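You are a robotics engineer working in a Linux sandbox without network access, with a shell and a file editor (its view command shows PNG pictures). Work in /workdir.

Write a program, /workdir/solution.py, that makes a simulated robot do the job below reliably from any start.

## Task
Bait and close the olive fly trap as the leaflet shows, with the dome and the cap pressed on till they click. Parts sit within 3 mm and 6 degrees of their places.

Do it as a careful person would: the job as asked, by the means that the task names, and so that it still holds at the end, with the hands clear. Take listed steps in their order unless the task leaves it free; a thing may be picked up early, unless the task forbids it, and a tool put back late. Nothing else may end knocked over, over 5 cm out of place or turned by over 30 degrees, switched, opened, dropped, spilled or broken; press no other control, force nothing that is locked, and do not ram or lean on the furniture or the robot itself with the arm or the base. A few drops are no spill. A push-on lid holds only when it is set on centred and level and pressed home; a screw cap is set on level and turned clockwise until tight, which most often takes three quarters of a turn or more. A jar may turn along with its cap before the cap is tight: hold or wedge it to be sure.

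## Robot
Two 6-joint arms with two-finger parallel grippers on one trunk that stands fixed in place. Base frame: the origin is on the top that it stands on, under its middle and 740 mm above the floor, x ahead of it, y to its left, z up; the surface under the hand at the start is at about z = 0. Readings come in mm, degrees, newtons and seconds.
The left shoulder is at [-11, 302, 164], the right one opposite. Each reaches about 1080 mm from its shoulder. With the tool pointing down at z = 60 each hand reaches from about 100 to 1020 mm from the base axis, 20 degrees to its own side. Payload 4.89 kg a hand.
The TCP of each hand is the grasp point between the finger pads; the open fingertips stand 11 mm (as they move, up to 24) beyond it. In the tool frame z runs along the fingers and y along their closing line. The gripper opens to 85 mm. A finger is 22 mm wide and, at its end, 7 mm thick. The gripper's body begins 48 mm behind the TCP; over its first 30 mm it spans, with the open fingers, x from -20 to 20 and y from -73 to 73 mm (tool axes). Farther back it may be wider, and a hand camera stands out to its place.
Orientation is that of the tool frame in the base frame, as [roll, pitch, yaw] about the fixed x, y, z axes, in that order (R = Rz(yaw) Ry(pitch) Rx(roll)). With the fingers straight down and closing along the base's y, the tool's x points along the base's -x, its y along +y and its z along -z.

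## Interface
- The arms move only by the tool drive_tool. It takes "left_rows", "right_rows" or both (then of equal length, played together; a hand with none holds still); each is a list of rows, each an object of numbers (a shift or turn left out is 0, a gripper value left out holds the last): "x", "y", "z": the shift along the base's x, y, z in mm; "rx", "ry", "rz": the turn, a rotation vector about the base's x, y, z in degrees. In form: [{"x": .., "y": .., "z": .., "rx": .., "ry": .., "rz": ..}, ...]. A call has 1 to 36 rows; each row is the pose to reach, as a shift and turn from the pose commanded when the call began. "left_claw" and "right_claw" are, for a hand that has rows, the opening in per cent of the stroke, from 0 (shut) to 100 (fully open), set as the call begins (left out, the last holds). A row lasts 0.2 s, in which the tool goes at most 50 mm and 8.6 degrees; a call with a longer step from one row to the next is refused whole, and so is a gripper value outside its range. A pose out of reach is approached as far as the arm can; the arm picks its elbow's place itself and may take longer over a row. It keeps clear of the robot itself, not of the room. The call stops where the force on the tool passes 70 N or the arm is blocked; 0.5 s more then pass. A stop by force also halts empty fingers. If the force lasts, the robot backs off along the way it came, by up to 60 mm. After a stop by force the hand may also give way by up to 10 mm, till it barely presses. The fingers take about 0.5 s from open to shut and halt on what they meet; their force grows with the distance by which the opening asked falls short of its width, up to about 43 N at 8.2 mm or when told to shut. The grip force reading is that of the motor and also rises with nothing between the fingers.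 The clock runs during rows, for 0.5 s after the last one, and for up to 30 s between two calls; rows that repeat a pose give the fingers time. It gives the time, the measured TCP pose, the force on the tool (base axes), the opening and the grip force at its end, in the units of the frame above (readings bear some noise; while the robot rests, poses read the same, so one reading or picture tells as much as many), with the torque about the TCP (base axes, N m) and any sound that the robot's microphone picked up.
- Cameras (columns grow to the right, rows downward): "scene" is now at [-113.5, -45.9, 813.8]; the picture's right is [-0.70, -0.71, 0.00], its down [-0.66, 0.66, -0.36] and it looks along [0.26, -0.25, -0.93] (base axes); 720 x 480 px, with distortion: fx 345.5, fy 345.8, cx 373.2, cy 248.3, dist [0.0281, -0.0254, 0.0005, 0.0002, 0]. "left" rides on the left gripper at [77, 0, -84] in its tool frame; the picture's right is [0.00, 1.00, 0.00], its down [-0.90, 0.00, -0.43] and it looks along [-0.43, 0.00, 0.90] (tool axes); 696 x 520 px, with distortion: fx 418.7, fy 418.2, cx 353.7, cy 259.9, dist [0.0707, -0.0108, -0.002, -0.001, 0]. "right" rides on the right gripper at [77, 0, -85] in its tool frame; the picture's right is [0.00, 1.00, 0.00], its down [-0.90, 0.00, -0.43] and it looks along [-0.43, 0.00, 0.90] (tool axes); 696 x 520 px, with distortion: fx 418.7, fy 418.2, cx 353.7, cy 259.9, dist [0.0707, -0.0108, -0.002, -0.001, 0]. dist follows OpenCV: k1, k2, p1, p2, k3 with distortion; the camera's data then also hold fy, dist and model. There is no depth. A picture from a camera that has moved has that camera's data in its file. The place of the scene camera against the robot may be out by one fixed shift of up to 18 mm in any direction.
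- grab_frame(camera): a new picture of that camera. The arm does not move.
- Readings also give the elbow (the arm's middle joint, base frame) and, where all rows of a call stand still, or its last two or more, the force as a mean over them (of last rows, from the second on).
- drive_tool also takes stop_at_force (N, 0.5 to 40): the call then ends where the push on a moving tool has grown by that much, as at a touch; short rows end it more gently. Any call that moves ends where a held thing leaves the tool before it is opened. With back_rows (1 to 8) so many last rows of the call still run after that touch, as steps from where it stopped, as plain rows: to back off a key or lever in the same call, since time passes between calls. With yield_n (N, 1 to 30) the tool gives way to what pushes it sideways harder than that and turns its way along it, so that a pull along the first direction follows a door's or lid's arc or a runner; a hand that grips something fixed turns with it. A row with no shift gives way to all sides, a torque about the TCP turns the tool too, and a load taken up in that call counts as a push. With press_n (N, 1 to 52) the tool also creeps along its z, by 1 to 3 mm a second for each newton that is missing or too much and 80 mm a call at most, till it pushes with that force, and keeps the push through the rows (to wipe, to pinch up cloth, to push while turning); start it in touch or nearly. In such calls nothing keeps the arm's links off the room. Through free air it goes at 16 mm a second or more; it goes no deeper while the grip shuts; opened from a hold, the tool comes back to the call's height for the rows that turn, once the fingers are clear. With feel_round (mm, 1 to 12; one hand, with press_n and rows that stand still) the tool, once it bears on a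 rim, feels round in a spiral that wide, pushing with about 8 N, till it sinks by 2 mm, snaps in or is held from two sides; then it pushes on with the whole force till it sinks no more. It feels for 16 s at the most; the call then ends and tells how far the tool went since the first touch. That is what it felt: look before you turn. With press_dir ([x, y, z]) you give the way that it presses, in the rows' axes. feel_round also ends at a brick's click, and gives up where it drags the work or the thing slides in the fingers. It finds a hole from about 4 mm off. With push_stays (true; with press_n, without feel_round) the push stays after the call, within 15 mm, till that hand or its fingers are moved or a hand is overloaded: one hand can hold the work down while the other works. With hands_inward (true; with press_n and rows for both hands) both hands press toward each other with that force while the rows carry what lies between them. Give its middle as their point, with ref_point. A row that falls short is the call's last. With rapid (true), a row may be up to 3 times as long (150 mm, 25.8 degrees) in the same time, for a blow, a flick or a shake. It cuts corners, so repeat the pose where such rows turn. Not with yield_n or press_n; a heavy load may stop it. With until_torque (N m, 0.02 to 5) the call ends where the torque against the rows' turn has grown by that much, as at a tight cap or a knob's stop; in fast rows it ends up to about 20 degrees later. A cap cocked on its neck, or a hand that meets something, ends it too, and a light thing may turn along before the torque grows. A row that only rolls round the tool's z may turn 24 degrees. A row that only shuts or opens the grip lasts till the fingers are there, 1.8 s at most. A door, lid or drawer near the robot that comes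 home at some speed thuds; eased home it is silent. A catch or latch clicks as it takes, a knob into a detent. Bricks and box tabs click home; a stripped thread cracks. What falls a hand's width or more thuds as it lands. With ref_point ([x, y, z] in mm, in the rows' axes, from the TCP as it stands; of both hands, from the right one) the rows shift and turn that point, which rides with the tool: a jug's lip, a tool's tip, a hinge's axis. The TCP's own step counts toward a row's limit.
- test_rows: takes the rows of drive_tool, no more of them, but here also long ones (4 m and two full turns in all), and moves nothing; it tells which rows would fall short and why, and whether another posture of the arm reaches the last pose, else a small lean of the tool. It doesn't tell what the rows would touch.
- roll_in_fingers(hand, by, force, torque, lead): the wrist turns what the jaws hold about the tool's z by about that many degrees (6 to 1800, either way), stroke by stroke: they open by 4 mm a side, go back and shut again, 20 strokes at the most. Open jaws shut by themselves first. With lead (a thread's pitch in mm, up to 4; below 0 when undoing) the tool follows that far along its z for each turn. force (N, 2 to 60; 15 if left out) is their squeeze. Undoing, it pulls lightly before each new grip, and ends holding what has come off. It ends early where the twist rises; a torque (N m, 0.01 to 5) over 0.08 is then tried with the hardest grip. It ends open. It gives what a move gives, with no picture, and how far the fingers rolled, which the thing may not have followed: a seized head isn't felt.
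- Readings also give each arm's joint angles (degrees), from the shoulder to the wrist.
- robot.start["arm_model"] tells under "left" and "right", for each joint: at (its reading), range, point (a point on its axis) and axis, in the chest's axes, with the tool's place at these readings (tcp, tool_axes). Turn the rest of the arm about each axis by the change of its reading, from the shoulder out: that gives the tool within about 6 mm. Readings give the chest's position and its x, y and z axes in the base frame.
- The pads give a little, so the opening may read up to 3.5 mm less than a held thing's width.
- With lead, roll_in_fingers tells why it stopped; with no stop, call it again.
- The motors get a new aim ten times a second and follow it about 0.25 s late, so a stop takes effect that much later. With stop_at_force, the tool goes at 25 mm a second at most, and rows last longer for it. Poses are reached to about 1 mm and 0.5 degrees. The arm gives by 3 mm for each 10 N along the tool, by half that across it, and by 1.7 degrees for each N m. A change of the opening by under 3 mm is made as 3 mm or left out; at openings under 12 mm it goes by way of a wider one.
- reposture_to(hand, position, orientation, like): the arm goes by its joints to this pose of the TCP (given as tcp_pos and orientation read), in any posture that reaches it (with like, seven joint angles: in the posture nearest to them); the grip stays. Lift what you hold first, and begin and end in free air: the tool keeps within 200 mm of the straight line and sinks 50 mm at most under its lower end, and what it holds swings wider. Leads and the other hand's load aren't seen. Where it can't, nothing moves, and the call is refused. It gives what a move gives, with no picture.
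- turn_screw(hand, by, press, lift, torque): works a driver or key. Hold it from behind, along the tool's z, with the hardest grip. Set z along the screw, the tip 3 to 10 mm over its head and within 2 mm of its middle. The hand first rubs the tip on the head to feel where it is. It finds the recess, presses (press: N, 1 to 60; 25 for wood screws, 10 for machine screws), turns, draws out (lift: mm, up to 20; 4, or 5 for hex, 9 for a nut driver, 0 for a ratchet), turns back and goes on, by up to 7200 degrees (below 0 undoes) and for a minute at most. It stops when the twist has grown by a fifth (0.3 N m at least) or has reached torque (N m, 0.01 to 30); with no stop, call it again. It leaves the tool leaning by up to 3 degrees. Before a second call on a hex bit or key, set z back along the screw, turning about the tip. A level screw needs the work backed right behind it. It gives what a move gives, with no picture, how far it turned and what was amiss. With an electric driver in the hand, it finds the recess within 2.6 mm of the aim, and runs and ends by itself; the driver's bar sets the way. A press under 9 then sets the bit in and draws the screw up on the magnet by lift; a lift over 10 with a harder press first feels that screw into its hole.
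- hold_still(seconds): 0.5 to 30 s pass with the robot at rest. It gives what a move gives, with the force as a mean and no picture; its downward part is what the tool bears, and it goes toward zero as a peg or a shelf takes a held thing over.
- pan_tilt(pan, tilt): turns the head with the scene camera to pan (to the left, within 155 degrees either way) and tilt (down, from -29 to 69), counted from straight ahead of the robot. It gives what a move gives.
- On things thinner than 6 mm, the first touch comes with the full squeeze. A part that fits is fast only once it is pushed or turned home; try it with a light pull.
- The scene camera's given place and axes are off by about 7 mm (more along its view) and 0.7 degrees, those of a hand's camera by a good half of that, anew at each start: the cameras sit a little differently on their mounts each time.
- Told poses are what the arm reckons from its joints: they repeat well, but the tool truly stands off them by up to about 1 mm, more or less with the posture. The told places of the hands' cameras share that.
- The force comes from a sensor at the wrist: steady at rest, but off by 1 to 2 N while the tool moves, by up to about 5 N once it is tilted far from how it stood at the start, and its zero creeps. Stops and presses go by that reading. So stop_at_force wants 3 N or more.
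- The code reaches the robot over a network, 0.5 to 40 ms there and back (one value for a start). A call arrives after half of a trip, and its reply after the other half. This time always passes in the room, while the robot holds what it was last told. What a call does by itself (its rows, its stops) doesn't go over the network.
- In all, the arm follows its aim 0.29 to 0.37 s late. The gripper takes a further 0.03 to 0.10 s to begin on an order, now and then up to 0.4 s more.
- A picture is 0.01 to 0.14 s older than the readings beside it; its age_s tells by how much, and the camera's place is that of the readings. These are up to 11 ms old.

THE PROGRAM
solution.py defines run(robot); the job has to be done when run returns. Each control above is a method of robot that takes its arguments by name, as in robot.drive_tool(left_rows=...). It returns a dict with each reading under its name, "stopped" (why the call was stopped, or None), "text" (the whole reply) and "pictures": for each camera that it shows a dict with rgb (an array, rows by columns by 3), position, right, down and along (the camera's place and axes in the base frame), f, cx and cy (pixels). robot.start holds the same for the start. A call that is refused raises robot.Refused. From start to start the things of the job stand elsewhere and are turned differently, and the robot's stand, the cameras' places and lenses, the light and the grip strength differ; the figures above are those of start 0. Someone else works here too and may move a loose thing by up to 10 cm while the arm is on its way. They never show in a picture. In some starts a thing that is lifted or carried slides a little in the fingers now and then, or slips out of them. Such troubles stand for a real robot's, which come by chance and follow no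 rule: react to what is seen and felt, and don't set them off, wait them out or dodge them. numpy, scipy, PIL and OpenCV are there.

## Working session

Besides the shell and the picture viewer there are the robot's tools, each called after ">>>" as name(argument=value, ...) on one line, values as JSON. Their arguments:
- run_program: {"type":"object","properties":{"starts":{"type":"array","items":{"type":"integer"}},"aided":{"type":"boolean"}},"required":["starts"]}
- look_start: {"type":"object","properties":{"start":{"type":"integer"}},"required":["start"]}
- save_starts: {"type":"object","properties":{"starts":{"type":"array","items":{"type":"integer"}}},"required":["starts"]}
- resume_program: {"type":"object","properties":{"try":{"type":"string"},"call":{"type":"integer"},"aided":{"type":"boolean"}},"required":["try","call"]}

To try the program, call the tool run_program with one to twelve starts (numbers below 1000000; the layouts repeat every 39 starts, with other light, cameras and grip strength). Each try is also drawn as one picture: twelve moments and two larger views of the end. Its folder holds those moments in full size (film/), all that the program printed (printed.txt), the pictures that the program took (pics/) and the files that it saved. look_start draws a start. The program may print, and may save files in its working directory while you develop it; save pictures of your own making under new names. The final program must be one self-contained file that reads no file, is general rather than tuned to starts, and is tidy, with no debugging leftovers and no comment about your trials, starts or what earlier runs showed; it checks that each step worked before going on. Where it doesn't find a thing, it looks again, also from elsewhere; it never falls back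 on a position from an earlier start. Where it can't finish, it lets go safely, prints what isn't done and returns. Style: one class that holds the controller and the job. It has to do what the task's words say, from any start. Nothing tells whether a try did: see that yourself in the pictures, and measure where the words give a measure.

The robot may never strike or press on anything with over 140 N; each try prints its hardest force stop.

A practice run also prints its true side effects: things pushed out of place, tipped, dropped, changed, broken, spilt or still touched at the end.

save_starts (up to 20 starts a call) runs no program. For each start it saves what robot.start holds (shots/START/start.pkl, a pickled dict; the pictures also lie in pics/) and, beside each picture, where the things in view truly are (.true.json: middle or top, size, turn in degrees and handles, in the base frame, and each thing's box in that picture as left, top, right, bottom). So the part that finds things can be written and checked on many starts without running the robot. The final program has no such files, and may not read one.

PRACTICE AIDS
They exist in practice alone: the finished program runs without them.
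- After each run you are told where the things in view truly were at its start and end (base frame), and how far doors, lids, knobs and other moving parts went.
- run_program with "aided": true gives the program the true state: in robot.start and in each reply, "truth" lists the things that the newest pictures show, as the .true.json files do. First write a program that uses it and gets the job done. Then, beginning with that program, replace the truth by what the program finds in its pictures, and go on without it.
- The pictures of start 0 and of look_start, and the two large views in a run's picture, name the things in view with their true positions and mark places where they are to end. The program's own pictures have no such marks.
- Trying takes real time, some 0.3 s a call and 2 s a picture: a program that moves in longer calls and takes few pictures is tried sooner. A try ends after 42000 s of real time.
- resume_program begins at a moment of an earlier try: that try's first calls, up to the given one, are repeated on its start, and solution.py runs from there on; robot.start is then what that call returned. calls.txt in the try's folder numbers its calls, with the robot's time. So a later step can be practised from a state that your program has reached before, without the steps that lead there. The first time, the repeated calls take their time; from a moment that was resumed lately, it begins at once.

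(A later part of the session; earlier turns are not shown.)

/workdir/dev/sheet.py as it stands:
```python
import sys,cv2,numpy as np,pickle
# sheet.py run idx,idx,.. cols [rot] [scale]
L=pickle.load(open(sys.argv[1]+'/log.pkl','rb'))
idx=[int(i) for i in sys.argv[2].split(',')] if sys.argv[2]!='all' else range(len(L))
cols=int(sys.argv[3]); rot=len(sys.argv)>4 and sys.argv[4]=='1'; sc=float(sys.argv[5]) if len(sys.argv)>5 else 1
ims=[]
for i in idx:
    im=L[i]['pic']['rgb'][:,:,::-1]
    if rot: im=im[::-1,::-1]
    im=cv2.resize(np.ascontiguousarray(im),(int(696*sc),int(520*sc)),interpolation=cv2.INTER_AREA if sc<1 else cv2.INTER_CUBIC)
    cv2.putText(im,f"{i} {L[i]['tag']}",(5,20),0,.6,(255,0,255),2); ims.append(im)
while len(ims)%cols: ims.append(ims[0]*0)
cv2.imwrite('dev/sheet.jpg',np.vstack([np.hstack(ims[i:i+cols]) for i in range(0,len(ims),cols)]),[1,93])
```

```bash
cd /workdir; R=$(ls -d runs/*|tail -1); echo $R; cat $R/printed.txt | cut -c1-400; python3 dev/sheet.py $R all 3 0 0.9
```

```text
runs/010_start0
move left [364. 116. 620.] -> [364.1 115.4 620.1] [179.9, 0.2, 152.1] F [0.0, 0.7, 0.0] open 85.3 0.1 J [27.0, 3.7, 0.0, 42.0, 46.0, 90.1, -1.0] stop None t 2.5 pics []
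move right [ 480. -300.  300.] -> [ 480.  -300.3  300.4] [-180.0, 0.4, -180.0] F [0.1, -0.4, 0.5] open 85.3 0.1 J [-1.9, -10.2, 0.0, 106.2, 96.3, 90.0, -2.0] stop None t 4.1 pics []
base z 30 [(-165, 244), (-135, 244), (-105, 244), (-75, 244), (-45, 244), (0, 244), (45, 244), (75, 244), (105, 244), (135, 244), (165, 244)]  19, 20, 21, 22, 23, 24, 25, 26, 27, 28, 29, 30, 31, 32, 33, 34, 35, 36 (row 19: the arm would meet the robot's body; short by 4.0 mm and 0.0 degrees; no clear posture reaches the last pose from here)
base z 60 [(-165, 208), (-135, 208), (-105, 208), (-75, 214), (-45, 214), (0, 226), (45, 214), (75, 214), (105, 214), (135, 214), (165, 214)] ould fall short: row 24, 25, 26, 27, 28, 29, 30, 31, 32, 33, 34, 35, 36 (row 24: the arm would meet the robot's body; short by 4.0 mm and 0.0 degrees; no clear posture reaches the last pose from here)
base z 110 [(-165, 190), (-135, 190), (-105, 208), (-75, 208), (-45, 190), (0, 214), (45, 190), (75, 208), (105, 208), (135, 184), (165, 190)] : the arm would meet the robot's body; short by 5.0 mm and 0.0 degrees; no clear posture reaches the last pose from here; it does with the tool turned by [-29.0, 8.0, 0.0] degrees about the base axes)
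base z 150 [(-165, 166), (-135, 190), (-105, 202), (-75, 202), (-45, 178), (0, 184), (45, 190), (75, 202), (105, 202), (135, 184), (165, 166)] : the arm would meet the robot's body; short by 7.0 mm and 0.0 degrees; no clear posture reaches the last pose from here; it does with the tool turned by [-29.0, 8.0, 0.0] degrees about the base axes)
base z 200 [(-165, 166), (-135, 178), (-105, 190), (-75, 184), (-45, 178), (0, 154), (45, 178), (75, 190), (105, 184), (135, 178), (165, 160)]  the arm would meet the robot's body; short by 6.0 mm and 0.0 degrees; no clear posture reaches the last pose from here; it does with the tool turned by [-13.0, -8.0, 0.0] degrees about the base axes)
base z 300 [(-165, None), (-135, None), (-105, None), (-75, None), (-45, None), (0, None), (45, None), (75, None), (105, None), (135, None), (165, None)] every row is in reach
mast z 30 bearing -100 [(-90, 105), (0, 170), (90, 105), (180, 70)]
mast z 30 bearing -60 [(-90, 105), (0, 105), (90, 105), (180, 65)]
mast z 30 bearing 0 [(-90, 105), (0, 105), (90, 105), (180, 65)]
mast z 30 bearing 50 [(-90, 105), (0, 105), (90, 105), (180, (1, ' row 2, 3, 30, 31, 32, 33, 34 (row 2: joint 6 at its end (1 is'))]
mast z 110 bearing -100 [(-90, 90), (0, 170), (90, 90), (180, 70)]
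mast z 110 bearing -60 [(-90, 85), (0, 95), (90, 85), (180, 55)]
mast z 110 bearing 0 [(-90, 75), (0, 85), (90, 75), (180, 45)]
mast z 110 bearing 50 [(-90, 80), (0, 90), (90, 80), (180, (1, ' row 2, 3, 32, 33, 34 (row 2: joint 6 at its end (1 is at the '))]
mast z 200 bearing -100 [(-90, 75), (0, 170), (90, 75), (180, (None, ''))]
mast z 200 bearing -60 [(-90, 65), (0, (None, '')), (90, 65), (180, (None, ''))]
mast z 200 bearing 0 [(-90, 55), (0, 65), (90, 55), (180, (None, ''))]
mast z 200 bearing 50 [(-90, 60), (0, (None, '')), (90, 60), (180, (1, ' row 2, 3 (row 2: joint 6 at its end (1 is at the shoulder); s'))]
far 30 925 hort by 4.0 mm and 0.0 degrees; no clear posture reaches the last pose from here; it does with the tool turned by [0.0, -30.0, 0.0] degrees about the base axes)
far 110 910 7, 28, 29, 30, 31, 32, 33 (row 20: joint 3 at its end (1 is at the shoulder); short by 4.0 mm and 0.0 degrees; no clear posture reaches the last pose from here)
far 200 885 7, 28, 29, 30, 31, 32, 33 (row 15: joint 3 at its end (1 is at the shoulder); short by 5.0 mm and 0.0 degrees; no clear posture reaches the last pose from here)
far 300 845 27, 28, 29, 30, 31, 32, 33 (row 7: joint 3 at its end (1 is at the shoulder); short by 7.0 mm and 0.0 degrees; no clear posture reaches the last pose from here)
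move right [ 480. -400.  450.] -> [ 479.3 -399.8  449.7] [-180.0, 0.2, 180.0] F [0.1, -0.4, 0.0] open 85.3 0.1 J [-15.9, -10.7, 0.0, 84.4, 73.8, 89.9, -15.9] stop None t 8.3 pics []
move right [ 350. -750.  500.] -> [ 349.4 -750.4  500.3] [179.8, 0.1, 120.0] F [0.2, 0.0, -0.2] open 85.3 0.0 J [-66.6, -5.7, 0.0, 72.3, 66.7, 89.8, -6.6] stop None t 11.0 pics []
move right [   0. -850.  500.] -> [-7.000e-01 -8.495e+02  4.997e+02] [179.8, -0.2, 69.9] F [0.3, -0.5, 0.1] open 85.3 0.1 J [-116.1, -6.3, 0.0, 72.9, 66.4, 89.8, -6.1] stop None t 13.5 pics []
[] 15.1
[] 17.1
[] 18.9
[] 22.7
[] 24.9
```

View /workdir/dev/sheet.jpg

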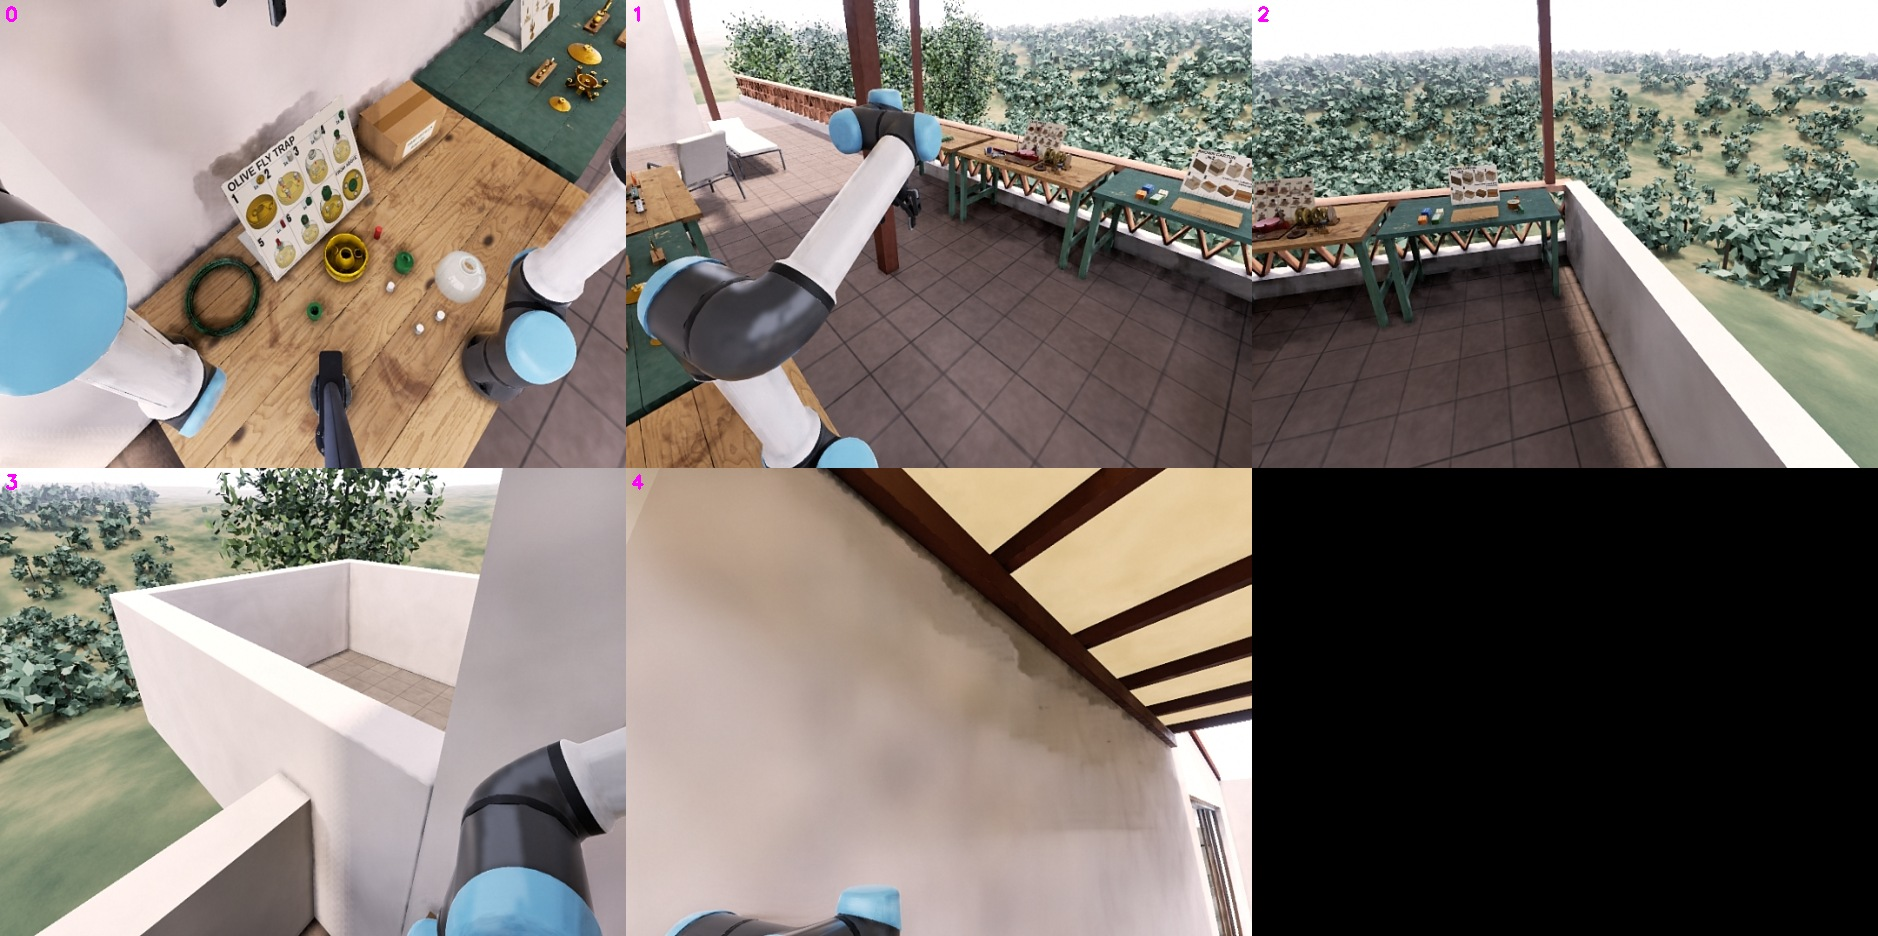

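```bash
cd /workdir; ls; ls dev runs; cat dev/base.py; cat dev/cam.py; cat dev/kin.py
```

```text
dev
pics
runs
shots
solution.py
start0
dev:
a4.py
base.py
cam.py
crop.py
e1.py
e2.py
e3.py
e4.py
e5.py
e6.py
e7.py
h2.py
hough.py
kin.py
layouts.png
m0.jpg
m12.jpg
m18.jpg
m24.jpg
m30.jpg
m36.jpg
m6.jpg
mont.py
plot.py
s1.jpg
s2.jpg
sheet.jpg
sheet.py
tab.py
tab.txt

runs:
002_start1
004_start3
005_start3
006_start3
007_start3
008_start3
009_start3
010_start0
import numpy as np, pickle, json
from scipy.spatial.transform import Rotation as Rot
DOWN=np.diag([-1.,1,-1])
def Rz(a): return Rot.from_euler('z',a,degrees=True).as_matrix()
def Ry(a): return Rot.from_euler('y',a,degrees=True).as_matrix()
def Rx(a): return Rot.from_euler('x',a,degrees=True).as_matrix()
class X:
    def __init__(s,robot):
        s.r=robot; s.last=robot.start; s.n=0; s.log=[]
        s.cmd={h:s.pose(h) for h in ('left','right')}
        s.truth={}
        s.note(robot.start)
    def note(s,r):
        for t in (r.get('truth') or []):
            s.truth.setdefault(t['name'],[])
            L=s.truth[t['name']]
            L[:]=[u for u in L if np.linalg.norm(np.subtract(u['centre'],t['centre']))>5]+[t]
    def pose(s,h):
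        return np.array(s.last[h+'_tcp_pos'],float),Rot.from_euler('xyz',s.last[h+'_orientation'],degrees=True).as_matrix()
    def move(s,h,p=None,R=None,step=45,claw=None,hold=0,verbose=True,**kw):
        p0,R0=s.cmd[h]
        p=p0 if p is None else np.array(p,float); R=R0 if R is None else R
        rv=Rot.from_matrix(R@R0.T).as_rotvec(degrees=True); d=p-p0
        n=max(1,int(np.ceil(max(np.linalg.norm(d)/step,np.linalg.norm(rv)/8))))
        rows=[dict(zip(('x','y','z','rx','ry','rz'),map(float,np.r_[d,rv]*min(1,(i+1)/n)))) for i in range(n+hold)]
        a={h+'_rows':rows}
        if claw is not None: a[h+'_claw']=claw
        r=s.r.drive_tool(**a,**kw); s.last=r; s.note(r)
        s.cmd[h]=(p,R)
        q,Q=s.pose(h)
        if r['stopped'] or np.linalg.norm(q-p)>5: s.cmd[h]=(q,Q)
        if verbose: print('move',h,p.round(1),'->',q,r[h+'_orientation'],'F',r[h+'_ft_force'],'open',r[h+'_opening'],r[h+'_finger_force'],'J',r[h+'_joint angles'],'stop',r['stopped'],'t',r['time'],'pics',list(r.get('pictures') or []))
        return r
    def grab(s,c,tag=''):
        r=s.r.grab_frame(camera=c); s.note(r)
        s.log.append(dict(tag=tag,cam=c,pic=r['pictures'][c],state={k:v for k,v in s.last.items() if k!='pictures'},truth=r.get('truth')))
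        return r
    def dump(s):
        pickle.dump(s.log,open('log.pkl','wb'))
import numpy as np,cv2,pickle
from scipy.spatial.transform import Rotation as Rot
from scipy.optimize import least_squares
from scipy.ndimage import map_coordinates
def pose(p,m=np.zeros(6)):
    A=np.c_[p['right'],p['down'],p['along']]
    u,_,v=np.linalg.svd(A); A=u@v
    return np.array(p['position'])+A@m[:3], A@Rot.from_rotvec(m[3:6],degrees=True).as_matrix()
def proj(p,X,m=np.zeros(6)):
    c,A=pose(p,m); q=(np.asarray(X,float)-c)@A
    x,y=q[...,0]/q[...,2],q[...,1]/q[...,2]; k1,k2,p1,p2,k3=p['dist']; r=x*x+y*y
    g=1+r*(k1+r*(k2+r*k3))
    return np.stack([p['f']*(x*g+2*p1*x*y+p2*(r+2*x*x))+p['cx'],p['fy']*(y*g+p1*(r+2*y*y)+2*p2*x*y)+p['cy']],-1)
def rays(p,uv,m=np.zeros(6)):
    K=np.array([[p['f'],0,p['cx']],[0,p['fy'],p['cy']],[0,0,1]])
    n=cv2.undistortPoints(np.asarray(uv,float).reshape(-1,1,2),K,np.array(p['dist'])).reshape(-1,2)
    c,A=pose(p,m); return c,np.c_[n,np.ones(len(n))]@A.T
def plane(p,uv,z,m=np.zeros(6)):
    c,d=rays(p,uv,m); return c+d*((z-c[2])/d[:,2])[:,None]
def woodcal(P,verbose=True):
    m=np.zeros(7)
    for it in range(3):
        G=[]
        for p in P:
            rgb=p['rgb'].astype(np.float32); g=np.log(rgb.sum(2)+10)
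            g=cv2.GaussianBlur(g,(0,0),1)-cv2.GaussianBlur(g,(0,0),8)
            b=cv2.GaussianBlur(rgb,(0,0),3)
            ok=(b[...,0]>1.08*b[...,1])&(b[...,1]>1.12*b[...,2])&(b[...,2]>.3*b[...,0])&(b[...,0]>50)&(b[...,0]<1.7*b[...,1])
            ok=cv2.erode(ok.astype(np.uint8),np.ones((15,15)))
            xs,ys=np.meshgrid(np.arange(-100,600,.5),np.arange(-550,450,.5),indexing='ij')
            X=np.stack([xs,ys,xs*0+m[6]],-1); uv=proj(p,X,m).astype(np.float32)
            c,A=pose(p,m); q=(X-c)@A; uv[(q[...,2]<np.hypot(q[...,0],q[...,1])*.8)|(q[...,2]>330)]=-10
            G.append((cv2.remap(g,uv[...,0],uv[...,1],1),cv2.remap(ok,uv[...,0],uv[...,1],0)))
        M=[]; W=30; S=24 if it==0 else 5
        for i in range(len(P)):
            for j in range(i):
                both=cv2.erode(G[i][1]&G[j][1],np.ones((2*W+1,2*W+1)))
                pts=np.argwhere(both[::30,::30])*30
                for a,b in pts:
                    if min(a,b)<W+S or a+W+S>=both.shape[0] or b+W+S>=both.shape[1]: continue
                    t=G[i][0][a-W:a+W+1,b-W:b+W+1]; s=G[j][0][a-W-S:a+W+S+1,b-W-S:b+W+S+1]
                    r=cv2.matchTemplate(s,t,cv2.TM_CCOEFF_NORMED); u,v=np.unravel_index(r.argmax(),r.shape)
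                    if r.max()<.75 or min(u,v)<1 or max(u,v)>2*S-1: continue
                    g=np.array([r[u+1,v]-r[u-1,v],r[u,v+1]-r[u,v-1]])/2
                    xy=(r[u+1,v+1]+r[u-1,v-1]-r[u+1,v-1]-r[u-1,v+1])/4
                    H=-np.array([[r[u+1,v]+r[u-1,v]-2*r[u,v],xy],[xy,r[u,v+1]+r[u,v-1]-2*r[u,v]]])
                    if np.linalg.eigvalsh(H)[0]<.008: continue
                    d=np.linalg.solve(H,g)+[u-S,v-S]
                    X=np.array([-100+a*.5,-550+b*.5,m[6]])
                    M.append((i,j,*proj(P[i],X,m),*proj(P[j],X+np.r_[d*.5,0],m)))
        M=np.array(M)
        def res(m):
            a=np.zeros((len(M),3)); b=a.copy()
            for i,p in enumerate(P):
                k=M[:,0]==i
                if k.any(): a[k]=plane(p,M[k,2:4],m[6],m)
                k=M[:,1]==i
                if k.any(): b[k]=plane(p,M[k,4:6],m[6],m)
            return (a-b)[:,:2].ravel()
        s=least_squares(res,m,loss='cauchy',f_scale=.5); m=s.x
        if verbose: print(len(M),m.round(2),np.median(abs(s.fun)).round(3))
    return m
if __name__=='__main__':
    L=pickle.load(open('runs/005_start3/log.pkl','rb'))
    for ids in (range(8),range(8,23),range(23)):
        m=woodcal([L[i]['pic'] for i in ids])
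import numpy as np
from scipy.spatial.transform import Rotation as Rot
J6=[0,1,3,4,5,6]
def fk(am,q):
    R=np.eye(3); t=np.zeros(3); pts=[]; axs=[]
    for k,j in enumerate(J6):
        p=np.array(am['point'][j]); a=np.array(am['axis'][j]); a=a/np.linalg.norm(a)
        pts.append(R@p+t); axs.append(R@a)
        Q=Rot.from_rotvec(a*(q[k]-am['at'][j]),degrees=True).as_matrix()
        t=t+R@(p-Q@p); R=R@Q
    return R@np.array(am['tcp'])+t+[0,0,164],R@np.array(am['tool_axes']).T,np.array(pts)+[0,0,164],np.array(axs)
def jac(am,q):
    p,R,pts,axs=fk(am,q)
    return np.vstack([np.cross(axs,p-pts).T*np.pi/180,axs.T])
```

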